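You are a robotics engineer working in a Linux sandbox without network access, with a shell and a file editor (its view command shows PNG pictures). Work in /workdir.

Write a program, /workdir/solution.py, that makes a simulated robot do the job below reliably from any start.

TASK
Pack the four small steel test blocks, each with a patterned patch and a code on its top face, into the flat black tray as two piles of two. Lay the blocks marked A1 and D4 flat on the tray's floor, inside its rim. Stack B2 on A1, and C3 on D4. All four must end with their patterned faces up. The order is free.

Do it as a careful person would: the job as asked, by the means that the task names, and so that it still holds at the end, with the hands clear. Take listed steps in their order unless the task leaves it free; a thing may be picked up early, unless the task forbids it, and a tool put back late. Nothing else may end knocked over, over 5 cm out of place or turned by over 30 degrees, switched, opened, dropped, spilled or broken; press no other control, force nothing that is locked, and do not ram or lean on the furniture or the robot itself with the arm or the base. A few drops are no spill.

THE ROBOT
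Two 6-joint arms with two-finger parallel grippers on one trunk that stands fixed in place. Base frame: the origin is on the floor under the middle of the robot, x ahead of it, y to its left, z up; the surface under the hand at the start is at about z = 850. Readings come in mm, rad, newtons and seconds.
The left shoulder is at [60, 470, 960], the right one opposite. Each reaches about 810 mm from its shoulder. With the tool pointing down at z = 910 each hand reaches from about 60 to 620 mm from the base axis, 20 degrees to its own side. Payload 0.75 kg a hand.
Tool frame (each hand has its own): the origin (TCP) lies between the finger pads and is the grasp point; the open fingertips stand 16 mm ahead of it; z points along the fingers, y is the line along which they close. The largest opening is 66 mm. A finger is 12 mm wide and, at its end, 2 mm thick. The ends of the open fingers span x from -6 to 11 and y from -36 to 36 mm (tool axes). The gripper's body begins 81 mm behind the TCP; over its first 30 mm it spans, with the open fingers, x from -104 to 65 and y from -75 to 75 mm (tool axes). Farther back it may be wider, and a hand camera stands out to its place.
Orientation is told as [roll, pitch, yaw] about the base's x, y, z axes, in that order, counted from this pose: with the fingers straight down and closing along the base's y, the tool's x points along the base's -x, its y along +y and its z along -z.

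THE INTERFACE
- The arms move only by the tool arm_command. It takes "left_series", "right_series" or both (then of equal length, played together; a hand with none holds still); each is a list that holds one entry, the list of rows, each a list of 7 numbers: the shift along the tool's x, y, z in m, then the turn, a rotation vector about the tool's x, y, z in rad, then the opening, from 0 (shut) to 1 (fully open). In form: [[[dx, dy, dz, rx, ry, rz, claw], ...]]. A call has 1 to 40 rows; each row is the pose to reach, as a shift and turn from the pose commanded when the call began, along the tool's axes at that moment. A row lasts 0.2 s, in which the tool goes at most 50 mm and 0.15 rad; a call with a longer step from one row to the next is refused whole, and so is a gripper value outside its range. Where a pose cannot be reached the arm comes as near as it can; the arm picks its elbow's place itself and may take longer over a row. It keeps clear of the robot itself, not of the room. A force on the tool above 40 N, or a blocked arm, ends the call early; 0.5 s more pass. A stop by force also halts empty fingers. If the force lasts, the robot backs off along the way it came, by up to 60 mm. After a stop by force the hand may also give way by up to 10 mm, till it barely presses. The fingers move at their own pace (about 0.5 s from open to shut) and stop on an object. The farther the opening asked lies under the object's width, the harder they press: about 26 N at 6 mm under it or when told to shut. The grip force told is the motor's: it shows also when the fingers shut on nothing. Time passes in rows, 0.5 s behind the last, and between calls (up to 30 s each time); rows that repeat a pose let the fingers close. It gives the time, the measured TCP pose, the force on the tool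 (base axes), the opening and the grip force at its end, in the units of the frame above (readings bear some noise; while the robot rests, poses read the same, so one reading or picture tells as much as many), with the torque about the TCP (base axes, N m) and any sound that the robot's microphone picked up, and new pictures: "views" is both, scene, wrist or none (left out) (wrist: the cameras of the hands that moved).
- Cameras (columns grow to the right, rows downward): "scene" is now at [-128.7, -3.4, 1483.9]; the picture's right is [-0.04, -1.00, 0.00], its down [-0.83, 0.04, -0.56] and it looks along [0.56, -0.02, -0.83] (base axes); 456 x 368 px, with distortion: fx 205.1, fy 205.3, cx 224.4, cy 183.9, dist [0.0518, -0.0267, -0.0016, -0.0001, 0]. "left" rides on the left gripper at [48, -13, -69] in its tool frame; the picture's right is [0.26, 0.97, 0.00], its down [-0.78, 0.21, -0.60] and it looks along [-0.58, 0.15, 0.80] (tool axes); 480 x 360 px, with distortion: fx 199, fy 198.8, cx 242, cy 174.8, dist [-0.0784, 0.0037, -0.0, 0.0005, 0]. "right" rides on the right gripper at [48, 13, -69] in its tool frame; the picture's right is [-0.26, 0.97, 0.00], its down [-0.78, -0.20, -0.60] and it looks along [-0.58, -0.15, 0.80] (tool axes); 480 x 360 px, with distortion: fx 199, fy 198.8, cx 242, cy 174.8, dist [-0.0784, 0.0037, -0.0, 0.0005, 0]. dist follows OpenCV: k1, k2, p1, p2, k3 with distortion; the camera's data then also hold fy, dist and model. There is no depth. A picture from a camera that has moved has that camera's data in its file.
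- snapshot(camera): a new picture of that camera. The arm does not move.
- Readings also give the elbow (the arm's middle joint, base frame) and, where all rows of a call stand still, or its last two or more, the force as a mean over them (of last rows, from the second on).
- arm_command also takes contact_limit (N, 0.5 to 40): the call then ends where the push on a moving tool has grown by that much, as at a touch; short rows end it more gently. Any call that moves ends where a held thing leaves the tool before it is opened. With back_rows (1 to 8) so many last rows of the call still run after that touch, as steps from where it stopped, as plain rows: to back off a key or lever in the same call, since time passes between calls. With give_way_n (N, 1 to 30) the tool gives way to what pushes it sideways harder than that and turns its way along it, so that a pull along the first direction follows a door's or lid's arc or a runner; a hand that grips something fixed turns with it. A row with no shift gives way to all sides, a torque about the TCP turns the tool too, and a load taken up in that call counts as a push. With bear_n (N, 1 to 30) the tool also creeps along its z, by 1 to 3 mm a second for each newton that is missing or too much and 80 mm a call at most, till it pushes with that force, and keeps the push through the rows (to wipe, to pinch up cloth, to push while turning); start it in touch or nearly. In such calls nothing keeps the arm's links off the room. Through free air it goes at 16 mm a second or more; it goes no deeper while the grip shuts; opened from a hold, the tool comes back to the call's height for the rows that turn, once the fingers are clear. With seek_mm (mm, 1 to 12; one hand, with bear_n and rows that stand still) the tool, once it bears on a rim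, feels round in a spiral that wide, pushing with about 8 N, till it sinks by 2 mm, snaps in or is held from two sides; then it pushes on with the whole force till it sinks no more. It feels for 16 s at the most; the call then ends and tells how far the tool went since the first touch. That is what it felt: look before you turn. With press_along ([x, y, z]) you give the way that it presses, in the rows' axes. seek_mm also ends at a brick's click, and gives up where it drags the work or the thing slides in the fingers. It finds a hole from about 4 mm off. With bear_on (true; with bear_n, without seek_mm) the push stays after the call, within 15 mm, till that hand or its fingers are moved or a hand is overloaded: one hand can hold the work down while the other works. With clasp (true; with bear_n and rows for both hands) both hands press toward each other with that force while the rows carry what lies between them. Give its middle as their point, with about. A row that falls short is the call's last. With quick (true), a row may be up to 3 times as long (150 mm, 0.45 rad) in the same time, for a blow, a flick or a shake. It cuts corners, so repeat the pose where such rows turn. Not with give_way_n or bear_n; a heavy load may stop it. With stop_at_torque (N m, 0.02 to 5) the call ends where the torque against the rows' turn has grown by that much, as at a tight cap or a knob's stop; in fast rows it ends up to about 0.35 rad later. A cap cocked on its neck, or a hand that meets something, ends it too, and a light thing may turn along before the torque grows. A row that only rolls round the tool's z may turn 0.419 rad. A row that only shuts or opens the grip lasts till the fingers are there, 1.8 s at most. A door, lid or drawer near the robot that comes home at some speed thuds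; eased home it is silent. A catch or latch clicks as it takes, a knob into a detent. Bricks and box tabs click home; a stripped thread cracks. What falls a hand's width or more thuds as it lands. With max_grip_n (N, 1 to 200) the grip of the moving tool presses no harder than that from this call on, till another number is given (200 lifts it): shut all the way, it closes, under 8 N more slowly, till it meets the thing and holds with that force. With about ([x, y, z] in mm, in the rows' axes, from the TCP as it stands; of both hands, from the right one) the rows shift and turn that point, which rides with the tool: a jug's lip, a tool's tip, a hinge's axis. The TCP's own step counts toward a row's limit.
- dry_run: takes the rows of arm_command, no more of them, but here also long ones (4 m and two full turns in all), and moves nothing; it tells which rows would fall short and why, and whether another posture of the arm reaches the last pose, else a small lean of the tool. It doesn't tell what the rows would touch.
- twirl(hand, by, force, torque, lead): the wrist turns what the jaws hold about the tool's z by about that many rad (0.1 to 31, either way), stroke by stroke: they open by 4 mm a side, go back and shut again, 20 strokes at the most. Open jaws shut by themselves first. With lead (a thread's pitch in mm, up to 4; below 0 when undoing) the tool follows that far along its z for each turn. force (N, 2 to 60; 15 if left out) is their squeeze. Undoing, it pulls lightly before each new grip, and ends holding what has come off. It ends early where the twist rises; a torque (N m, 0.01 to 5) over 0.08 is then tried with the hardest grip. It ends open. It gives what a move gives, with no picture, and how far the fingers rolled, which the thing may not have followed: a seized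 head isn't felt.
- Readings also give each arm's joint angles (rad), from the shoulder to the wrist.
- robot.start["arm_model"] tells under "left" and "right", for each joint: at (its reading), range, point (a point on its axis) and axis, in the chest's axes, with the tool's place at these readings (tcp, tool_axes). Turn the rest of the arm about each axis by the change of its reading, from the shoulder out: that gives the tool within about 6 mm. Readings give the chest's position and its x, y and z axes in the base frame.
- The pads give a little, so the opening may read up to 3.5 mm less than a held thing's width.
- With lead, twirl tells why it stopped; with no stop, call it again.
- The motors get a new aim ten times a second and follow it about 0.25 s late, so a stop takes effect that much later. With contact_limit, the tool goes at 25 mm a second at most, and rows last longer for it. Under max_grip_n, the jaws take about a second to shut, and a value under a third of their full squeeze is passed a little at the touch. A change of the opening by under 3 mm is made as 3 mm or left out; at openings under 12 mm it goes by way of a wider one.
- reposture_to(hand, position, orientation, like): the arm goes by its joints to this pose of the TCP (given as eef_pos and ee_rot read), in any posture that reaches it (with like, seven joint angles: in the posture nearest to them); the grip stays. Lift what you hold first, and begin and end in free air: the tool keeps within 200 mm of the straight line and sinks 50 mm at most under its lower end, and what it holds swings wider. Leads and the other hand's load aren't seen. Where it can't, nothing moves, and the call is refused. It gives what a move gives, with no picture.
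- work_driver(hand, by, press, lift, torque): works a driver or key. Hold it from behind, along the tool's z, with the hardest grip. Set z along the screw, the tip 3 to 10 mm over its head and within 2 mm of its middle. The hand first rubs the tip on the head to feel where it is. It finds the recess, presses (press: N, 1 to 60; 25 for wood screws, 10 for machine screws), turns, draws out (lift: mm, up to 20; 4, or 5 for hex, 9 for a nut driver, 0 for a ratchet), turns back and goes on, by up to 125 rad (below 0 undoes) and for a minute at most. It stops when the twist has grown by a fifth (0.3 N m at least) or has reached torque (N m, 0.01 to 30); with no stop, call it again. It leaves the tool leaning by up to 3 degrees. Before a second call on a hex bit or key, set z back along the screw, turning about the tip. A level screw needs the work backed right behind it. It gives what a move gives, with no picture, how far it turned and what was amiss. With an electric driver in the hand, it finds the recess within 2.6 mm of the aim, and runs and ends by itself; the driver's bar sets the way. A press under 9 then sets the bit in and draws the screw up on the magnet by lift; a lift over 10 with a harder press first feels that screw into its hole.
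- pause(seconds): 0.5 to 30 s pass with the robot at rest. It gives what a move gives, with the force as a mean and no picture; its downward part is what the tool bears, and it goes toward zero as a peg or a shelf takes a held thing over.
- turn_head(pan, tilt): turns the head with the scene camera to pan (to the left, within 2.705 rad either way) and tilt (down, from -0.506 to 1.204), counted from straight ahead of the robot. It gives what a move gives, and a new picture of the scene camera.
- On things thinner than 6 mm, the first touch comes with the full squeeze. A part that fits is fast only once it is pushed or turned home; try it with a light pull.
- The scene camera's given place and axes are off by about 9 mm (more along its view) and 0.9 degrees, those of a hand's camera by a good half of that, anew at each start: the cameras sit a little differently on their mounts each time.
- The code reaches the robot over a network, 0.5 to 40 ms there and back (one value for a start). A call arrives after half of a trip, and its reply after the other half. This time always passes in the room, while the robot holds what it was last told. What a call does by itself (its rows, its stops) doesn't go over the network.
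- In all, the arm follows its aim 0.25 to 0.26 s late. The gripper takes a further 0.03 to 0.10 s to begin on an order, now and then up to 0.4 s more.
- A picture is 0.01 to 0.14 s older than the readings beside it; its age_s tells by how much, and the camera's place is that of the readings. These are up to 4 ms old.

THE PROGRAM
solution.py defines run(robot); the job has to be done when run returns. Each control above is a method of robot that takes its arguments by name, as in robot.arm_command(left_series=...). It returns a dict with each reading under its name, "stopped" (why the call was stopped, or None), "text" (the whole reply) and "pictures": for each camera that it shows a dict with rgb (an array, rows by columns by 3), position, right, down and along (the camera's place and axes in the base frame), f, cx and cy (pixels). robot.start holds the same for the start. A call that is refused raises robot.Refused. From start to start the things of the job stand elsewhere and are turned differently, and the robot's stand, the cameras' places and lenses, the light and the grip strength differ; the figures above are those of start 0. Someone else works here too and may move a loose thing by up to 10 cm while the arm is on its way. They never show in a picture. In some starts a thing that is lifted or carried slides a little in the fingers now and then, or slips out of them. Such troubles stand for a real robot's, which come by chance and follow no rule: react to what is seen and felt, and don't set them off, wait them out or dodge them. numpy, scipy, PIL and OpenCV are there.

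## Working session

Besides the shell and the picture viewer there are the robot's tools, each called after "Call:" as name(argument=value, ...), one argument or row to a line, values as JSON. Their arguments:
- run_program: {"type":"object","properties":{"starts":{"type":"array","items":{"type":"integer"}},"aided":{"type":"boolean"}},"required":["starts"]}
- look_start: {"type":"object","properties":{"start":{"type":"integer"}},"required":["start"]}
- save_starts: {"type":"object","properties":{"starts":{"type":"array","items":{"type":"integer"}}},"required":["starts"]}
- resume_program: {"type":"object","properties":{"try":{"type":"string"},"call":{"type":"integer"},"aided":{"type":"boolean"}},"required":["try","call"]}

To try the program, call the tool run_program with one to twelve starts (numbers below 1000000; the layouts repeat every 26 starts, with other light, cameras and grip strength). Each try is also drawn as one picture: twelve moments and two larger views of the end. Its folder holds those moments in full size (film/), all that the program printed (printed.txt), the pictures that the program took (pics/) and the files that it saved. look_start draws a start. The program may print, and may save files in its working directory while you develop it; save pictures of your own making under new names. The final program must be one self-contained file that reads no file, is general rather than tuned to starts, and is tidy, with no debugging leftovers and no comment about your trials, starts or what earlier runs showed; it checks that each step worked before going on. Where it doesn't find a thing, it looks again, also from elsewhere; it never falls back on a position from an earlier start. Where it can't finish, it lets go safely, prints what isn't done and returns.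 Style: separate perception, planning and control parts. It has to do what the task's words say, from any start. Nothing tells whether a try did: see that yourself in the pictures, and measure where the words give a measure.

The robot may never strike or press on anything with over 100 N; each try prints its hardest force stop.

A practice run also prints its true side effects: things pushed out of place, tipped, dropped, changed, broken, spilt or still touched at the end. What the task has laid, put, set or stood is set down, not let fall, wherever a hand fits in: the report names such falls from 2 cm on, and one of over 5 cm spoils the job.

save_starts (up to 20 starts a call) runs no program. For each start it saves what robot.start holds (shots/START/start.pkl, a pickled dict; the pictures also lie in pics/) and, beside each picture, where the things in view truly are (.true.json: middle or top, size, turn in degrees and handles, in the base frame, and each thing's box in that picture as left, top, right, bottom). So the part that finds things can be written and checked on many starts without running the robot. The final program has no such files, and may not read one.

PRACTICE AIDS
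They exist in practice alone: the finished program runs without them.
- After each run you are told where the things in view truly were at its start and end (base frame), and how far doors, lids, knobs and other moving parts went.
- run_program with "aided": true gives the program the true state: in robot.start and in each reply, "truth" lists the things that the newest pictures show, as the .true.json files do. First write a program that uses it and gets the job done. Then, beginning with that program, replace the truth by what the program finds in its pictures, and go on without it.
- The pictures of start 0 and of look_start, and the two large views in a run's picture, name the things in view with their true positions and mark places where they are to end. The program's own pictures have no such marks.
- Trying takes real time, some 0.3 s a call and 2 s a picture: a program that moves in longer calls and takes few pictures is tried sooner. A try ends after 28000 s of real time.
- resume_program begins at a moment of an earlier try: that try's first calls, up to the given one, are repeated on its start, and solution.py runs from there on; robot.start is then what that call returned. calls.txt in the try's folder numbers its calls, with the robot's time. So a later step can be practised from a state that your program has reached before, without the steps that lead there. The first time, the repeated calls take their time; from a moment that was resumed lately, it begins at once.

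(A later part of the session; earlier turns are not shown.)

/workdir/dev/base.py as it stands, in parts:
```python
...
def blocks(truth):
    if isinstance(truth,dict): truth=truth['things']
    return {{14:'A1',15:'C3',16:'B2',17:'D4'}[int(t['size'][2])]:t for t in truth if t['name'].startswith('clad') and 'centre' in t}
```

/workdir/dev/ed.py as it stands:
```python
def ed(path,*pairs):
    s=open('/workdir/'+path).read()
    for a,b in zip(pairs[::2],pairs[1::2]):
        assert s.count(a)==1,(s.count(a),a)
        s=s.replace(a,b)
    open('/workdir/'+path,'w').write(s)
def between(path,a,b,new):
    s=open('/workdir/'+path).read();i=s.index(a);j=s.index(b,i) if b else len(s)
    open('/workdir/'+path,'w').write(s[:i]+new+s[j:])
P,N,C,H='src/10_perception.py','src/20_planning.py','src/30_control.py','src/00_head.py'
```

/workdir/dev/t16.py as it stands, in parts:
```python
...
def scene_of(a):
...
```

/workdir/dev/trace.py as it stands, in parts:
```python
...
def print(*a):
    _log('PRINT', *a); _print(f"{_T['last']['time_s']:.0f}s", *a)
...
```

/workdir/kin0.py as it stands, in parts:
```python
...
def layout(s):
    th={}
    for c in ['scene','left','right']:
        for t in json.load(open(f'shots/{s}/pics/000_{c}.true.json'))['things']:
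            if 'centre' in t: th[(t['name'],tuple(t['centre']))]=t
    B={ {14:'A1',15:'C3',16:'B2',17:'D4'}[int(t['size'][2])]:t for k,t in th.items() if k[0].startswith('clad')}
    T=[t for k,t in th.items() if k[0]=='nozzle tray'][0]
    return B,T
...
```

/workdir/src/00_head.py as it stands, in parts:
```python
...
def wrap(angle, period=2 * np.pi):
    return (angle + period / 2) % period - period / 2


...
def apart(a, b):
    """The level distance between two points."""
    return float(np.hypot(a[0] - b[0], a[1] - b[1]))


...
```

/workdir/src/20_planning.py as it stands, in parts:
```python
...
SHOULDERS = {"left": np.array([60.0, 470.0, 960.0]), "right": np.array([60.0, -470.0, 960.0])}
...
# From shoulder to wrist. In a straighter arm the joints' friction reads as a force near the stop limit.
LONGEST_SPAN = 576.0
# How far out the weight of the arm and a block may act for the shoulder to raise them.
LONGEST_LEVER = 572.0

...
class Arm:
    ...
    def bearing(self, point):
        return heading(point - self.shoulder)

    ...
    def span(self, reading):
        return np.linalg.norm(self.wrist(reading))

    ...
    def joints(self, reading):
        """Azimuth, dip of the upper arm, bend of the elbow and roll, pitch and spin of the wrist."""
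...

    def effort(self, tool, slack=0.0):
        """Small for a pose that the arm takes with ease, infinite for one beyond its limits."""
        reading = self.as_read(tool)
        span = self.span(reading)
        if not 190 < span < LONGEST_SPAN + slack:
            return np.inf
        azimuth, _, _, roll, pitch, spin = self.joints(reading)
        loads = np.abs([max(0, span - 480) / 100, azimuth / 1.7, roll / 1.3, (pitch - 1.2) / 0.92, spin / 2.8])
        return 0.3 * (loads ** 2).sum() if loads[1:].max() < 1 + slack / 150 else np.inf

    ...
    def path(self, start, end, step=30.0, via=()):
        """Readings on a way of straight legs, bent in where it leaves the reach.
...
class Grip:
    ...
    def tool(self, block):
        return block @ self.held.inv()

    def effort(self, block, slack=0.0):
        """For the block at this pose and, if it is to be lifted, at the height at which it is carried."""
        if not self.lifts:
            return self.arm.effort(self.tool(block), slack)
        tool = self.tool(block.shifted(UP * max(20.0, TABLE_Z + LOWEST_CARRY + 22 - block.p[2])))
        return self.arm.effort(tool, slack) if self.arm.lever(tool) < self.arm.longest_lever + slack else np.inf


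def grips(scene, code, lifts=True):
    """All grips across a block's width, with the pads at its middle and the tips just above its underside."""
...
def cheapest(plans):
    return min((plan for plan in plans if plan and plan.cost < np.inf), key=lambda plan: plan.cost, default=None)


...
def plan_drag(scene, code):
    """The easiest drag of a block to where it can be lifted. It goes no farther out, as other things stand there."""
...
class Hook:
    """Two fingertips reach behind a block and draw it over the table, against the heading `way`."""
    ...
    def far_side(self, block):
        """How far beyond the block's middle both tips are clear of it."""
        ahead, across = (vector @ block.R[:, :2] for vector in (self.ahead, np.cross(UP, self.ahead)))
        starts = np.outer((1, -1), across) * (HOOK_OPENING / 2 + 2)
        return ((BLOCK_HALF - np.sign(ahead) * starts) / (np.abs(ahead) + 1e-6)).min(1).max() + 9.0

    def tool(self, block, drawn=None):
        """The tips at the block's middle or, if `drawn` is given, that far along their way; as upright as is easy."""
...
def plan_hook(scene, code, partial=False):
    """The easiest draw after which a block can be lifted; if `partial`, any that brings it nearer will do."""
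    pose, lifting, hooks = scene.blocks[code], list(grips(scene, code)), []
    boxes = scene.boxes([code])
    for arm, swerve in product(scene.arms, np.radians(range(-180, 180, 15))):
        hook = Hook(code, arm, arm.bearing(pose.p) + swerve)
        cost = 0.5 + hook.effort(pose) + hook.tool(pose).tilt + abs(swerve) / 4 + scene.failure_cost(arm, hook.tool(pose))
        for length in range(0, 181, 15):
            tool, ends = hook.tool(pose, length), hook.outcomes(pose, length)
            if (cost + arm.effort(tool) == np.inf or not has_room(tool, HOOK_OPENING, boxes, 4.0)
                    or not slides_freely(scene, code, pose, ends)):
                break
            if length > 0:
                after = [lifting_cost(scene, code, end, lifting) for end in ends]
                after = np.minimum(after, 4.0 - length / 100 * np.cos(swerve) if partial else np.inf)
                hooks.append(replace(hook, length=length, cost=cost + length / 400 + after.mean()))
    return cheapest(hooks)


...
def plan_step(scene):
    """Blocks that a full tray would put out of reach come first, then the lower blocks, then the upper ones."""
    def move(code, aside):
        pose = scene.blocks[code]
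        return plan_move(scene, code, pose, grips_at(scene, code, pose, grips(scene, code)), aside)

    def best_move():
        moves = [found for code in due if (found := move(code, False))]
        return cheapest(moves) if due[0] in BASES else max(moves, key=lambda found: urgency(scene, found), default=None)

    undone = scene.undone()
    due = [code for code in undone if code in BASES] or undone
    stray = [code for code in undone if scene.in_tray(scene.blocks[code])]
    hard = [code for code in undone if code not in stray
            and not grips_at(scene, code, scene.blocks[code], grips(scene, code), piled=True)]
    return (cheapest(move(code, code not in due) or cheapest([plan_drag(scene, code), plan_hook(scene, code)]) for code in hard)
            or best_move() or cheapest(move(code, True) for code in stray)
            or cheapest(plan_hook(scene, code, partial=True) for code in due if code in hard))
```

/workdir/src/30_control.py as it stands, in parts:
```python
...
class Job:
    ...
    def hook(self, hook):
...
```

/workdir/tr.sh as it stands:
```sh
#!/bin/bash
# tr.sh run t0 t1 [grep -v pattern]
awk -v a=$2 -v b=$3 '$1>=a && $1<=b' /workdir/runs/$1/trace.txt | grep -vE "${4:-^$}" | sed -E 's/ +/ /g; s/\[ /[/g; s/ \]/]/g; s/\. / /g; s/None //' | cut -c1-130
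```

Call:
run_program(
  starts=[14,15,4,22,23,25],
  aided=true,
)

```text
start 14: the program ran to its end; ended at 261 s after 161 calls; force stops 0; side effects: none; picture: runs/017_start14/film.png
truly, at the start (base frame, mm): clad test coupon middle [390.0, 189.0, 857.0], turned 58.0 degrees; nozzle tray top [390.0, -96.0, 853.0], turned -32.0 degrees; clad test coupon middle [368.0, -297.0, 858.0], turned 36.0 degrees; clad test coupon middle [499.0, 63.0, 858.0], turned -41.0 degrees; clad test coupon middle [616.0, -264.0, 857.0], turned 27.0 degrees; nozzle tray middle [390.0, -96.0, 857.0], turned -30.0 degrees; black strap clamp middle [656.0, 160.0, 871.0], turned -86.0 degrees; dusting brush middle [728.0, 68.0, 858.0], turned 0.0 degrees
truly, at the end (base frame, mm): clad test coupon middle [425.0, -116.0, 861.0], turned 60.0 degrees; nozzle tray top [390.0, -96.0, 853.0], turned -32.0 degrees; clad test coupon middle [353.0, -74.0, 862.0], turned 60.0 degrees; clad test coupon middle [427.0, -113.0, 876.0], turned -120.0 degrees; clad test coupon middle [352.0, -76.0, 878.0], turned 61.0 degrees; safety goggles middle [560.0, 570.0, 887.0], turned -80.0 degrees; wire brush middle [670.0, 500.0, 870.0], turned -87.0 degrees; nozzle tray middle [390.0, -96.0, 857.0], turned -30.0 degrees
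37s D4 lies otherwise than planned for
255s Done: B2 lies on A1 and C3 on D4, in the tray.

start 15: the program ran to its end; ended at 263 s after 154 calls; force stops 0; side effects: none; picture: runs/017_start15/film.png
truly, at the start (base frame, mm): clad test coupon middle [468.0, 143.0, 857.0], turned 4.0 degrees; nozzle tray top [461.0, -149.0, 853.0], turned 54.0 degrees; clad test coupon middle [447.0, -330.0, 858.0], turned -31.0 degrees; clad test coupon middle [618.0, -161.0, 858.0], turned -26.0 degrees; clad test coupon middle [575.0, -414.0, 857.0], turned -65.0 degrees; nozzle tray middle [461.0, -149.0, 857.0], turned 56.0 degrees
truly, at the end (base frame, mm): clad test coupon middle [483.0, -116.0, 861.0], turned 145.0 degrees; nozzle tray top [461.0, -149.0, 853.0], turned 54.0 degrees; clad test coupon middle [440.0, -185.0, 862.0], turned -34.0 degrees; clad test coupon middle [484.0, -118.0, 876.0], turned -34.0 degrees; clad test coupon middle [440.0, -183.0, 878.0], turned -34.0 degrees; safety goggles middle [610.0, 470.0, 887.0], turned -80.0 degrees; nozzle tray middle [461.0, -149.0, 857.0], turned 56.0 degrees
truly, parts that move: gauge lifting lever turns from 0 (shut) to 60 (open) degrees: 60 at the start, 60 to 60 on the way, 60 at the end
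153s a block slipped from the right hand
257s Done: B2 lies on A1 and C3 on D4, in the tray.

start 4: the program ran to its end; ended at 340 s after 189 calls; force stops 0; side effects: none; picture: runs/017_start4/film.png
truly, at the start (base frame, mm): clad test coupon middle [411.0, 206.0, 857.0], turned -128.0 degrees; nozzle tray top [388.0, -74.0, 853.0], turned -76.0 degrees; clad test coupon middle [328.0, -312.0, 858.0], turned -99.0 degrees; clad test coupon middle [528.0, 13.0, 858.0], turned 106.0 degrees; clad test coupon middle [637.0, -170.0, 857.0], turned 127.0 degrees; nozzle tray middle [388.0, -74.0, 857.0], turned -74.0 degrees; black strap clamp middle [656.0, 110.0, 871.0], turned -86.0 degrees; dusting brush middle [728.0, 18.0, 858.0], turned 0.0 degrees; 22 mm spanner middle [735.0, 198.0, 856.0], turned 0.0 degrees
truly, at the end (base frame, mm): clad test coupon middle [377.0, -36.0, 861.0], turned -164.0 degrees; nozzle tray top [388.0, -74.0, 853.0], turned -76.0 degrees; clad test coupon middle [405.0, -112.0, 862.0], turned -164.0 degrees; clad test coupon middle [378.0, -36.0, 876.0], turned 16.0 degrees; clad test coupon middle [404.0, -112.0, 878.0], turned 15.0 degrees; safety goggles middle [560.0, 520.0, 887.0], turned -80.0 degrees; wire brush middle [670.0, 450.0, 870.0], turned -87.0 degrees
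truly, parts that move: gauge lifting lever turns from 0 (shut) to 60 (open) degrees: 60 at the start, 60 to 60 on the way, 60 at the end
274s a block slipped from the right hand
334s Done: B2 lies on A1 and C3 on D4, in the tray.

start 22: the program ran to its end; ended at 347 s after 156 calls; force stops 0; side effects: none; picture: runs/017_start22/film.png
truly, at the start (base frame, mm): clad test coupon middle [451.0, 37.0, 857.0], turned -61.0 degrees; nozzle tray top [362.0, -124.0, 853.0], turned 169.0 degrees; clad test coupon middle [456.0, -294.0, 858.0], turned -81.0 degrees; clad test coupon middle [658.0, -91.0, 858.0], turned 153.0 degrees; clad test coupon middle [627.0, -290.0, 857.0], turned -69.0 degrees; nozzle tray middle [362.0, -124.0, 857.0], turned 171.0 degrees; black strap clamp middle [656.0, 110.0, 871.0], turned -86.0 degrees; dusting brush middle [728.0, 18.0, 858.0], turned 0.0 degrees
truly, at the end (base frame, mm): clad test coupon middle [400.0, -127.0, 861.0], turned -99.0 degrees; nozzle tray top [362.0, -124.0, 853.0], turned 169.0 degrees; clad test coupon middle [323.0, -118.0, 862.0], turned -100.0 degrees; clad test coupon middle [658.0, -91.0, 858.0], turned 153.0 degrees; clad test coupon middle [325.0, -115.0, 878.0], turned -100.0 degrees; safety goggles middle [560.0, 520.0, 887.0], turned -80.0 degrees; nozzle tray middle [362.0, -124.0, 857.0], turned 171.0 degrees; wire brush middle [670.0, 450.0, 870.0], turned -87.0 degrees
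truly, parts that move: degreaser bottle trigger turns from 0 (shut) to 20 (open) degrees: -0 at the start, -0 to -0 on the way, -0 at the end
63s D4 is not where it was seen
337s Not done: B2 not seen packed (no way found to take the next block).

start 23: the program ran to its end; ended at 266 s after 155 calls; force stops 0; side effects: none; picture: runs/017_start23/film.png
truly, at the start (base frame, mm): clad test coupon middle [403.0, 68.0, 857.0], turned -4.0 degrees; nozzle tray top [498.0, -197.0, 853.0], turned -84.0 degrees; clad test coupon middle [358.0, -265.0, 858.0], turned 142.0 degrees; clad test coupon middle [560.0, 73.0, 858.0], turned 161.0 degrees; clad test coupon middle [658.0, -305.0, 857.0], turned 151.0 degrees; nozzle tray middle [498.0, -197.0, 857.0], turned -82.0 degrees
truly, at the end (base frame, mm): clad test coupon middle [494.0, -158.0, 861.0], turned -173.0 degrees; nozzle tray top [498.0, -197.0, 853.0], turned -84.0 degrees; clad test coupon middle [508.0, -237.0, 862.0], turned -172.0 degrees; clad test coupon middle [495.0, -157.0, 876.0], turned 9.0 degrees; clad test coupon middle [506.0, -234.0, 878.0], turned -172.0 degrees; safety goggles middle [610.0, 520.0, 887.0], turned -80.0 degrees; nozzle tray middle [498.0, -197.0, 857.0], turned -82.0 degrees
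155s B2 lies otherwise than planned for
260s Done: B2 lies on A1 and C3 on D4, in the tray.

start 25: the program ran to its end; ended at 237 s after 138 calls; force stops 0; side effects: none; picture: runs/017_start25/film.png
truly, at the start (base frame, mm): clad test coupon middle [303.0, 102.0, 857.0], turned -47.0 degrees; nozzle tray top [339.0, -118.0, 853.0], turned 10.0 degrees; clad test coupon middle [306.0, -297.0, 858.0], turned -26.0 degrees; clad test coupon middle [537.0, 99.0, 858.0], turned -148.0 degrees; clad test coupon middle [566.0, -111.0, 857.0], turned 74.0 degrees; nozzle tray middle [339.0, -118.0, 857.0], turned 12.0 degrees; black strap clamp middle [656.0, 110.0, 871.0], turned -86.0 degrees; dusting brush middle [728.0, 18.0, 858.0], turned 0.0 degrees; 22 mm spanner middle [735.0, 198.0, 856.0], turned 0.0 degrees
truly, at the end (base frame, mm): clad test coupon middle [302.0, -126.0, 861.0], turned -78.0 degrees; nozzle tray top [339.0, -118.0, 853.0], turned 10.0 degrees; clad test coupon middle [378.0, -108.0, 862.0], turned 103.0 degrees; clad test coupon middle [303.0, -128.0, 876.0], turned -77.0 degrees; clad test coupon middle [376.0, -106.0, 878.0], turned 103.0 degrees; safety goggles middle [560.0, 520.0, 887.0], turned -80.0 degrees; nozzle tray middle [339.0, -118.0, 857.0], turned 12.0 degrees; wire brush middle [670.0, 450.0, 870.0], turned -87.0 degrees
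truly, parts that move: gauge lifting lever turns from 0 (shut) to 60 (open) degrees: 60 at the start, 60 to 60 on the way, 60 at the end
143s a block slipped from the left hand
178s B2 was not borne at the expected height
232s Done: B2 lies on A1 and C3 on D4, in the tray.
```

```bash
cd /workdir && grep -E "block B2|TAKE|DRAG|SLIDE|PLACED|PRINT|END" runs/017_start22/trace.txt | sed -E 's/ +/ /g' | cut -c1-110 | head -30; cat > /tmp/t.py <<'E'
import sys;sys.path.insert(0,'/workdir/dev')
from t16 import *
sc,cl=scene_of('22')
p=sc.blocks['B2'];arm=sc.arms[1]
print(apart(p.p,arm.shoulder),np.degrees(arm.bearing(p.p)))
for sw in range(-45,46,15):
    h=Hook('B2',arm,arm.bearing(p.p)+np.radians(sw));t=h.tool(p,0.);print(sw,round(h.far_side(p)),round(np.degrees(t.tilt)),round(arm.span(t)),np.degrees(arm.joints(t)),arm.effort(t))
for g in grips(sc,'B2',False):
    t=g.tool(p)
    if g.arm is arm and arm.span(t)<600: print('drag',round(np.degrees(t.tilt)),round(np.degrees(wrap(t.yaw-p.yaw,np.pi))),round(arm.span(t)),np.degrees(arm.joints(t)))
print(sorted(round(min(apart(np.array(b['centre']),s) for s in SHOULDERS.values())) for k in range(26) for b in layout(k)[0].values())[-14:])
E
python3 /tmp/t.py; ./tr.sh 017_start25 135 182 "crept|level|move . [^L]"
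```

```text
 11.6 block B2 [658. -90. 860.4] y-24.2 t3.5 view 1.00 agr 0.98 r ([658.0, -91.0, 858.0], 153.0, 0)
 21.1 SLIDE C3 right hook lean 25 [-85.7 -27.5 -0. ] [ 628.4 -287.8 863.5] y113.1 t0.0
 49.4 TAKE D4 right lean 0 [ 465.3 -286.3 865.5] y101.6 t0.0
 63.0 PRINT D4 is not where it was seen
 75.5 TAKE D4 right lean 0 [ 380.9 -281.3 865.5] y116.6 t0.0
 111.3 PLACED D4 True off [-0.7 -0.7 -0.1] y-0.1 t0.2 ([323.0, -119.0, 862.0], -99.0, 0)
 111.3 TAKE A1 left lean 15 [454.1 46.3 862.5] y119.4 t0.0
 150.3 PLACED A1 False off [116.2 -7.2 -3. ] y10.1 t0.0 ([347.0, -5.0, 857.0], -89.0, 0)
 150.3 TAKE A1 right lean 10 [350.2 0.3 862.5] y90.4 t0.0
 189.1 PLACED A1 True off [2.5 2.7 0.6] y0.0 t1.5 ([399.0, -127.0, 861.0], -99.0, 0)
 189.1 TAKE C3 right lean 0 [ 553.8 -302.2 863.5] y107.5 t0.0
 219.8 PLACED C3 True off [ 3.5 -1.9 0.3] y-0.6 t0.9 ([325.0, -115.0, 878.0], -100.0, 0)
 228.1 block B2 [656.5 -87.2 863. ] y-24.2 t0.9 view 1.00 agr 1.00 r ([658.0, -91.0, 858.0], 153.0, 0)
 234.2 block B2 [661.1 -84.9 861.5] y-24.9 t1.5 view 0.92 agr 1.00 r ([658.0, -91.0, 858.0], 153.0, 0)
 261.4 block B2 [655.3 -84.1 866.6] y-24.7 t0.6 view 0.79 agr 1.00 r ([658.0, -91.0, 858.0], 153.0, 0)
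 278.3 block B2 [657.3 -88. 863.3] y-24.2 t1.0 view 1.00 agr 1.00 r ([658.0, -91.0, 858.0], 153.0, 0)
 311.0 block B2 [658.3 -85.9 861.8] y-24.8 t1.2 view 0.69 agr 1.00 r ([658.0, -91.0, 858.0], 153.0, 0)
 336.9 PRINT Not done: B2 not seen packed (no way found to take the next block).
 347.4 END cpu 131 looks 40
707.9865817937513 32.36567532079496
-45 42 55 623 [ 40.9  -5.6   6.6 -49.4  60.2  67.9] inf
-30 42 55 599 [ 38.6 -10.9  17.1 -44.2  44.   57.7] inf
-15 45 55 587 [ 35.6 -16.7  28.9 -32.8  28.2  40.3] inf
0 40 55 576 [ 32.4 -20.3  36.    0.   19.3  -0. ] inf
15 33 55 575 [ 28.8 -20.5  36.4  37.6  25.3 -45.7] 0.6038711015723591
30 29 55 589 [ 25.4 -15.9  27.1  48.6  41.1 -63.9] inf
45 33 55 618 [ 23.2  -5.6   6.6  49.6  60.7 -68.4] inf
drag 50 20 595 [ 42.2 -14.8  22.2 -45.3  54.6  67. ]
drag 55 20 586 [ 43.1 -16.9  29.2 -54.4  50.5  76.1]
[656, 668, 669, 669, 674, 677, 680, 687, 689, 692, 703, 708, 710, 711]
 136.1 look 18 l [470.6 163.5 908.5] 
 136.1 block B2 [457.7 147.8 866.8] y51.8 t0.3 view 1.00 agr 0.92 r ([460.0, 151.0, 858.0], -129.0, 0)
 140.6 taken [460 150.4 871.1] 39.7 32.1 ([460.0, 150.0, 858.0], -129.0, 0)
 140.6 LINEUP B2 [301.9 -128.9 881.4] y103.5 t0.0
 142.2 move l L [460 150.4 904.4] err [2.2 -0.1 7.] [-0.4 -0.9 -0.4] span 539 F 10 Fz -9
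 143.1 PRINT a block slipped from the left hand
 149.9 look 19 l [463.1 146.2 1002.5] 
 149.9 block B2 [466.3 147.4 866.8] y65.5 t1.0 view 1.00 agr 1.00 r ([461.0, 151.0, 858.0], -116.0, 0)
 149.9 TAKE B2 left lean 35 [467.5 149.5 864.5] y65.5 t0.0
 157.9 look 20 l [493 200.1 965.2] 
 157.9 block B2 [461.2 149.5 859.4] y65.1 t0.9 view 1.00 agr 1.00 r ([461.0, 151.0, 858.0], -116.0, 0)
 161.6 look 21 l [472.3 168.2 915.9] 
 161.6 block B2 [459.1 148.7 866.3] y64.9 t0.3 view 1.00 agr 0.96 r ([461.0, 151.0, 858.0], -116.0, 0)
 166.9 taken [462.7 151.6 871.4] 39.7 32.1 ([463.0, 150.0, 858.0], -116.0, 0)
 166.9 LINEUP B2 [301.9 -128.9 881.4] y103.5 t0.0
 168.3 move l L [462.7 151.6 904.4] err [1.4 -1.2 2.3] [-0.2 -0.6 -0.2] span 514 F 12 Fz -12
 171.7 move l L [344.8 -114.8 911.1] err [-1.4 2.8 0.6] [0.4 -0.2 -0.1] span 553 F 28 Fz -5
 172.4 look 22 l [343.6 -112.3 911.5] 
 172.4 held [-1.9 -0.2 -1.1] [-1.2 -0.8 0.1]
 172.4 refit A1 A1 [300 -131.2 872.9] y103.6 t2.3 view 0.73 agr 0.94 ([302.0, -126.0, 861.0], -78.0, 0)
 172.4 tray [337.7 -122.4 858.1] y13.2 t1.9 view 0.50 agr 1.00 ([339.0, -118.0, 857.0], 12.0, 0)
 172.4 SET B2 final [299.7 -129.6 881.4] y103.5 t0.0 tool [298.9 -125.1 887.4]
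 175.0 move l L [298.9 -125.1 907.4] err [-0.8 0.7 -0.8] [0.3 -0.2 -0.1] span 540 F 31 Fz -5
 175.9 move l L [298.9 -125.1 892.4] err [-0.1 0.8 0.3] [0.1 0 -0.3] span 538 F 6 Fz 4
 176.7 move l Lo [298.9 -125.1 889.9] err [0.1 0.3 2.8] [-0.1 -0.1 -0.2] span 537 F 4 Fz 4
 177.5 move l Lo [298.9 -125.1 887.4] err [1.1 -1.1 5.5] [-0.6 -0.3 0.1] span 537 F 13 Fz 10
 177.5 PRINT B2 was not borne at the expected height
 177.5 LINEUP B2 [299.7 -129.6 881.4] y103.5 t0.0
 178.9 move l L [300 -126.3 907.9] err [-0.2 0.6 0.9] [0.2 0 -0.2] span 543 F 13 Fz -13
 179.8 move l L [342.8 -115 909.2] err [0.2 -0.6 0.5] [0.3 -0.4 -0.2] span 552 F 28 Fz -5
 180.5 look 23 l [342.9 -115.7 909.8] 
 180.5 held [4.2 0.2 1.7] [1.3 -0.3 0.1]
 180.5 refit A1 A1 [299.3 -129.9 865.3] y103.5 t0.2 view 0.71 agr 1.00 ([302.0, -126.0, 861.0], -78.0, 0)
 180.5 tray [336.9 -120.1 850.6] y13.1 t0.3 view 0.50 agr 1.00 ([339.0, -118.0, 857.0], 12.0, 0)
 180.5 SET B2 final [299.4 -129.7 881.4] y103.5 t0.0 tool [298.8 -127.7 891.1]
```

```bash
cd /workdir && PYTHONPATH=dev python3 - <<'E'
from ed import *
ed(N,'''LONGEST_SPAN = 576.0
''','''LONGEST_SPAN = 576.0
LONGEST_HOOKING_SPAN = 586.0
''','    def effort(self, tool, slack=0.0):','    def effort(self, tool, slack=0.0, longest=LONGEST_SPAN):',
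'190 < span < LONGEST_SPAN + slack','190 < span < longest + slack',
'''    def effort(self, block, slack=0.0):
        return self.arm.effort(self.tool(block, 0.0), slack)''','''    def effort(self, block, slack=0.0, drawn=0.0):
        return self.arm.effort(self.tool(block, drawn), slack, LONGEST_HOOKING_SPAN)''',
'cost + arm.effort(tool) == np.inf','cost + hook.effort(pose, drawn=length) == np.inf',
'''    def best_move():''','''    def fetch(code):
        far = all(grip.effort(scene.blocks[code]) == np.inf for grip in grips(scene, code))
        return (move(code, code not in due) or cheapest([plan_drag(scene, code), plan_hook(scene, code)])
                or far and plan_hook(scene, code, partial=True))

    def best_move():''')
between(N,'    return (cheapest(move(code, code not in due) or cheapest','            or cheapest(plan_hook(scene, code, partial','''    return (cheapest(map(fetch, hard)) or best_move() or cheapest(move(code, True) for code in stray)
''')
E
./build.sh; tail -32 src/20_planning.py; python3 dev/t16.py 22 1 18
```

```text
1763 solution.py
                hooks.append(replace(hook, length=length, cost=cost + length / 400 + after.mean()))
    return cheapest(hooks)


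def urgency(scene, move):
    """High for a move that is best made while the other pile is still low."""
    shifts = viewing_shifts(scene, move.code, move.grip, move.place)
    return not move.final, not shifts or apart(move.place.p + shifts[0], scene.tray.p) < apart(move.place.p, scene.tray.p), -move.cost


def plan_step(scene):
    """Blocks that a full tray would put out of reach come first, then the lower blocks, then the upper ones."""
    def move(code, aside):
        pose = scene.blocks[code]
        return plan_move(scene, code, pose, grips_at(scene, code, pose, grips(scene, code)), aside)

    def fetch(code):
        far = all(grip.effort(scene.blocks[code]) == np.inf for grip in grips(scene, code))
        return (move(code, code not in due) or cheapest([plan_drag(scene, code), plan_hook(scene, code)])
                or far and plan_hook(scene, code, partial=True))

    def best_move():
        moves = [found for code in due if (found := move(code, False))]
        return cheapest(moves) if due[0] in BASES else max(moves, key=lambda found: urgency(scene, found), default=None)

    undone = scene.undone()
    due = [code for code in undone if code in BASES] or undone
    stray = [code for code in undone if scene.in_tray(scene.blocks[code])]
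    hard = [code for code in undone if code not in stray
            and not grips_at(scene, code, scene.blocks[code], grips(scene, code), piled=True)]
    return (cheapest(map(fetch, hard)) or best_move() or cheapest(move(code, True) for code in stray)
            or cheapest(plan_hook(scene, code, partial=True) for code in due if code in hard))
22  C3hook-r22/s0/105 B2hook-r55/s15/180 D4R0 A1L15>(350,0) A1R10 C3R0 B2R5 17s
1  B2hook-r53/s15/180 D4R0 A1R25 B2R0 C3R0 7s
18  C3hook-r52/s0/180 A1L10 D4R40 C3R40 B2L15 9s
```

Call:
run_program(
  starts=[22,48,10,16,24],
  aided=true,
)

```text
start 22: the program ran to its end; ended at 292 s after 154 calls; force stops 0; side effects: none; picture: runs/018_start22/film.png
truly, at the start (base frame, mm): clad test coupon middle [451.0, 37.0, 857.0], turned -61.0 degrees; nozzle tray top [362.0, -124.0, 853.0], turned 169.0 degrees; clad test coupon middle [456.0, -294.0, 858.0], turned -81.0 degrees; clad test coupon middle [658.0, -91.0, 858.0], turned 153.0 degrees; clad test coupon middle [627.0, -290.0, 857.0], turned -69.0 degrees; nozzle tray middle [362.0, -124.0, 857.0], turned 171.0 degrees; black strap clamp middle [656.0, 110.0, 871.0], turned -86.0 degrees; dusting brush middle [728.0, 18.0, 858.0], turned 0.0 degrees
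truly, at the end (base frame, mm): clad test coupon middle [401.0, -127.0, 861.0], turned -99.0 degrees; nozzle tray top [362.0, -124.0, 853.0], turned 169.0 degrees; clad test coupon middle [326.0, -118.0, 862.0], turned -100.0 degrees; clad test coupon middle [400.0, -128.0, 876.0], turned -100.0 degrees; clad test coupon middle [327.0, -113.0, 878.0], turned -100.0 degrees; safety goggles middle [560.0, 520.0, 887.0], turned -80.0 degrees; nozzle tray middle [362.0, -124.0, 857.0], turned 171.0 degrees; wire brush middle [670.0, 450.0, 870.0], turned -87.0 degrees
285s Done: B2 lies on A1 and C3 on D4, in the tray.

start 48: the program ran to its end; ended at 469 s after 197 calls; force stops 3, the hardest at 40 N; side effects: none; picture: runs/018_start48/film.png
truly, at the start (base frame, mm): clad test coupon middle [451.0, 37.0, 857.0], turned -61.0 degrees; nozzle tray top [362.0, -124.0, 853.0], turned 169.0 degrees; clad test coupon middle [456.0, -294.0, 858.0], turned -81.0 degrees; clad test coupon middle [658.0, -91.0, 858.0], turned 153.0 degrees; clad test coupon middle [627.0, -290.0, 857.0], turned -69.0 degrees; nozzle tray middle [362.0, -124.0, 857.0], turned 171.0 degrees; black strap clamp middle [656.0, 110.0, 871.0], turned -86.0 degrees; dusting brush middle [728.0, 18.0, 858.0], turned 0.0 degrees
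truly, at the end (base frame, mm): clad test coupon middle [397.0, -126.0, 861.0], turned -99.0 degrees; nozzle tray top [362.0, -124.0, 853.0], turned 169.0 degrees; clad test coupon middle [323.0, -118.0, 862.0], turned -100.0 degrees; clad test coupon middle [676.0, -39.0, 858.0], turned 131.0 degrees; clad test coupon middle [326.0, -114.0, 878.0], turned -100.0 degrees; safety goggles middle [560.0, 520.0, 887.0], turned -80.0 degrees; nozzle tray middle [362.0, -124.0, 857.0], turned 171.0 degrees; wire brush middle [670.0, 450.0, 870.0], turned -87.0 degrees
truly, parts that move: degreaser bottle trigger turns from 0 (shut) to 20 (open) degrees: -0 at the start, -0 to -0 on the way, -0 at the end
61s B2 is not where it was seen
87s stopped in row 3 (left hand): the force on the tool passed its limit at 40 N (the readings are from after the stop); the commanded pose is now the measured one
88s stopped in row 3 (left hand): the force on the tool passed its limit at 40 N (the readings are from after the stop); the commanded pose is now the measured one
191s a block slipped from the left hand
412s stopped in row 4 (left hand): the force on the tool passed its limit at 40 N (the readings are from after the stop); the commanded pose is now the measured one
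455s Not done: B2 not seen packed (no way found to take the next block).

start 10: the program ran to its end; ended at 318 s after 175 calls; force stops 1, the hardest at 40 N; side effects: none; picture: runs/018_start10/film.png
truly, at the start (base frame, mm): clad test coupon middle [367.0, 102.0, 857.0], turned 47.0 degrees; nozzle tray top [318.0, -115.0, 853.0], turned 53.0 degrees; clad test coupon middle [361.0, -413.0, 858.0], turned -75.0 degrees; clad test coupon middle [559.0, -45.0, 858.0], turned 65.0 degrees; clad test coupon middle [614.0, -207.0, 857.0], turned 41.0 degrees; nozzle tray middle [318.0, -115.0, 857.0], turned 55.0 degrees; black strap clamp middle [656.0, 60.0, 871.0], turned -86.0 degrees
truly, at the end (base frame, mm): clad test coupon middle [340.0, -84.0, 861.0], turned 145.0 degrees; nozzle tray top [318.0, -115.0, 853.0], turned 53.0 degrees; clad test coupon middle [297.0, -148.0, 862.0], turned 144.0 degrees; clad test coupon middle [342.0, -87.0, 876.0], turned 145.0 degrees; clad test coupon middle [295.0, -148.0, 878.0], turned 144.0 degrees; safety goggles middle [560.0, 470.0, 887.0], turned -80.0 degrees; nozzle tray middle [318.0, -115.0, 857.0], turned 55.0 degrees; wire brush middle [670.0, 400.0, 870.0], turned -87.0 degrees
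33s stopped in row 1 (right hand): the force on the tool passed its limit at 40 N (the readings are from after the stop); the commanded pose is now the measured one
112s the goal of A1 is not free or beyond reach
161s a block slipped from the right hand
186s A1 lies otherwise than planned for
311s Done: B2 lies on A1 and C3 on D4, in the tray.

start 16: the program ran to its end; ended at 199 s after 116 calls; force stops 0; side effects: none; picture: runs/018_start16/film.png
truly, at the start (base frame, mm): clad test coupon middle [287.0, 74.0, 857.0], turned -77.0 degrees; nozzle tray top [380.0, -112.0, 853.0], turned 41.0 degrees; clad test coupon middle [473.0, -410.0, 858.0], turned 170.0 degrees; clad test coupon middle [597.0, -111.0, 858.0], turned 37.0 degrees; clad test coupon middle [573.0, -311.0, 857.0], turned 132.0 degrees; nozzle tray middle [380.0, -112.0, 857.0], turned 43.0 degrees; black strap clamp middle [656.0, 110.0, 871.0], turned -86.0 degrees
truly, at the end (base frame, mm): clad test coupon middle [415.0, -86.0, 861.0], turned -48.0 degrees; nozzle tray top [380.0, -112.0, 853.0], turned 41.0 degrees; clad test coupon middle [353.0, -140.0, 862.0], turned -47.0 degrees; clad test coupon middle [414.0, -83.0, 876.0], turned 131.0 degrees; clad test coupon middle [355.0, -145.0, 878.0], turned -47.0 degrees; safety goggles middle [560.0, 520.0, 887.0], turned -80.0 degrees; nozzle tray middle [380.0, -112.0, 857.0], turned 43.0 degrees; wire brush middle [670.0, 450.0, 870.0], turned -87.0 degrees
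192s Done: B2 lies on A1 and C3 on D4, in the tray.

start 24: the program ran to its end; ended at 207 s after 95 calls; force stops 0; side effects: none; picture: runs/018_start24/film.png
truly, at the start (base frame, mm): clad test coupon middle [306.0, 57.0, 857.0], turned -119.0 degrees; nozzle tray top [414.0, -116.0, 853.0], turned -107.0 degrees; clad test coupon middle [402.0, -332.0, 858.0], turned -145.0 degrees; clad test coupon middle [662.0, -94.0, 858.0], turned 17.0 degrees; clad test coupon middle [538.0, -239.0, 857.0], turned 13.0 degrees; nozzle tray middle [414.0, -116.0, 857.0], turned -105.0 degrees; black strap clamp middle [656.0, 110.0, 871.0], turned -86.0 degrees
truly, at the end (base frame, mm): clad test coupon middle [306.0, 57.0, 857.0], turned -119.0 degrees; nozzle tray top [414.0, -116.0, 853.0], turned -107.0 degrees; clad test coupon middle [402.0, -332.0, 858.0], turned -145.0 degrees; clad test coupon middle [727.0, -44.0, 858.0], turned 18.0 degrees; clad test coupon middle [538.0, -239.0, 857.0], turned 13.0 degrees; safety goggles middle [560.0, 520.0, 887.0], turned -80.0 degrees; wire brush middle [670.0, 450.0, 870.0], turned -87.0 degrees; nozzle tray middle [414.0, -116.0, 857.0], turned -105.0 degrees
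truly, parts that move: gauge lifting lever turns from 0 (shut) to 60 (open) degrees: 60 at the start, 60 to 60 on the way, 60 at the end; degreaser bottle trigger turns from 0 (shut) to 20 (open) degrees: -0 at the start, -0 to -0 on the way, -0 at the end; gauge plunger slides from 0 (shut) to 40 (open) mm: 35.1 at the start, 35.1 to 35.1 on the way, 35.1 at the end
203s Not done: A1, D4, B2, C3 not seen packed (not found: B2).
```

```bash
cd /workdir && ls && wc -l src/*.py && cat src/00_head.py && cat build.sh && ls runs | tail -20
```

```text
build.sh
dev
kin0.py
mont.py
pics
runs
shots
show.py
solution.py
src
src_v1
src_v2
src_v3
start0
tr.sh
view
  132 src/00_head.py
  463 src/10_perception.py
  584 src/20_planning.py
  498 src/30_control.py
 1677 total
"""Packs four coded steel blocks into a tray: A1 and D4 on its floor, B2 on A1 and C3 on D4.

Lengths are in mm and angles in rad. After the geometry come three parts: perception (pictures to
poses), planning (poses to grips and places) and control (moves, checks and the job itself).
"""
from dataclasses import dataclass, field, replace
from itertools import permutations, product

import cv2
import numpy as np
from scipy import fft
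from scipy.spatial.transform import Rotation

BASES = ("A1", "D4")
STACKED_ON = {"B2": "A1", "C3": "D4"}
CODES = (*BASES, *STACKED_ON)

TABLE_Z = 850.0
# A block's frame lies in the middle of its top face, with x toward the code.
BLOCK_HALF = np.array([35.0, 20.0])
THICKNESS = {"A1": 14.0, "B2": 16.0, "C3": 15.0, "D4": 17.0, None: 15.5}
PATCH_RISE = 1.5
PATCH_MIDDLE = -6.1
# The tray's frame lies on the table under its middle, with x along it.
TRAY_HALF = np.array([90.0, 50.0])
TRAY_INSIDE = np.array([85.0, 45.0])
TRAY_HEIGHT = 14.0
TRAY_FLOOR = 3.0
# The end of a finger, in the tool frame.
TIP_X = (-1.9, 8.6)
TIP_Z = 16.4
FULL_OPENING = 66.0


# ---------------------------------------------------------------------------------- geometry

UP = np.array([0.0, 0.0, 1.0])
FINGERS_DOWN = np.diag([-1.0, 1.0, -1.0])


def unit(v):
    return v / np.linalg.norm(v, axis=-1, keepdims=True)


def turn(vector):
    """The rotation matrix of a rotation vector."""
    return cv2.Rodrigues(np.asarray(vector, float))[0]


def turn_vector(matrix):
    return Rotation.from_matrix(matrix).as_rotvec()


def turn_between(a, b):
    """The smallest rotation that takes the unit vector a to b."""
    axis = np.cross(a, b)
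    size = np.linalg.norm(axis)
    return turn(axis / max(size, 1e-9) * np.arctan2(size, a @ b))


def wrap(angle, period=2 * np.pi):
    return (angle + period / 2) % period - period / 2


def heading(vector):
    return np.arctan2(vector[1], vector[0])


def apart(a, b):
    """The level distance between two points."""
    return float(np.hypot(a[0] - b[0], a[1] - b[1]))


@dataclass
class Pose:
    """A frame: the columns of R are its axes, p is its origin."""
    R: np.ndarray
    p: np.ndarray

    @staticmethod
    def flat(x=0.0, y=0.0, z=0.0, yaw=0.0):
        return Pose(turn(UP * yaw), np.array([x, y, z], float))

    def __matmul__(self, other):
        return Pose(self.R @ other.R, self.R @ other.p + self.p)

    def __call__(self, points):
        return np.asarray(points, float) @ self.R.T + self.p

    def inv(self):
        return Pose(self.R.T, -self.R.T @ self.p)

    def shifted(self, shift):
        return Pose(self.R, self.p + shift)

    def nudged(self, step):
        """Shifted by step[:3] and turned about its origin by step[3:], both along the parent's axes."""
        return Pose(turn(step[3:]) @ self.R, self.p + step[:3])

    def step_to(self, other):
        return np.r_[other.p - self.p, turn_vector(other.R @ self.R.T)]

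    def levelled(self):
        return Pose.flat(*self.p, self.yaw)

    @property
    def yaw(self):
        return heading(self.R[:, 0])

    @property
    def tilt(self):
        return np.arccos(np.clip(abs(self.R[2, 2]), 0, 1))


def facing_like(model, pose):
    """The pose, or the pose turned half round: whichever is nearer to the model."""
    return pose if pose.R[:, 0] @ model.R[:, 0] > 0 else pose @ Pose.flat(yaw=np.pi)


def laid_flat(pose):
    return Pose.flat(*pose.p[:2], TABLE_Z, pose.yaw)


def face_height(code):
    """From a block's underside to the face that bears its code."""
    return THICKNESS[code] - PATCH_RISE


def block_corners(code):
    return np.array(list(product((-35.0, 35.0), (-20.0, 20.0), (-face_height(code), 0.0))))


#!/bin/bash
cd /workdir; cat src/*.py > solution.py; [ "$1" = final ] || cat dev/trace.py >> solution.py; python3 -c "import solution" && wc -l solution.py
015_start17
015_start19
015_start2
016_start12
016_start14
016_start15
016_start21
016_start5
016_start8
017_start14
017_start15
017_start22
017_start23
017_start25
017_start4
018_start10
018_start16
018_start22
018_start24
018_start48
```

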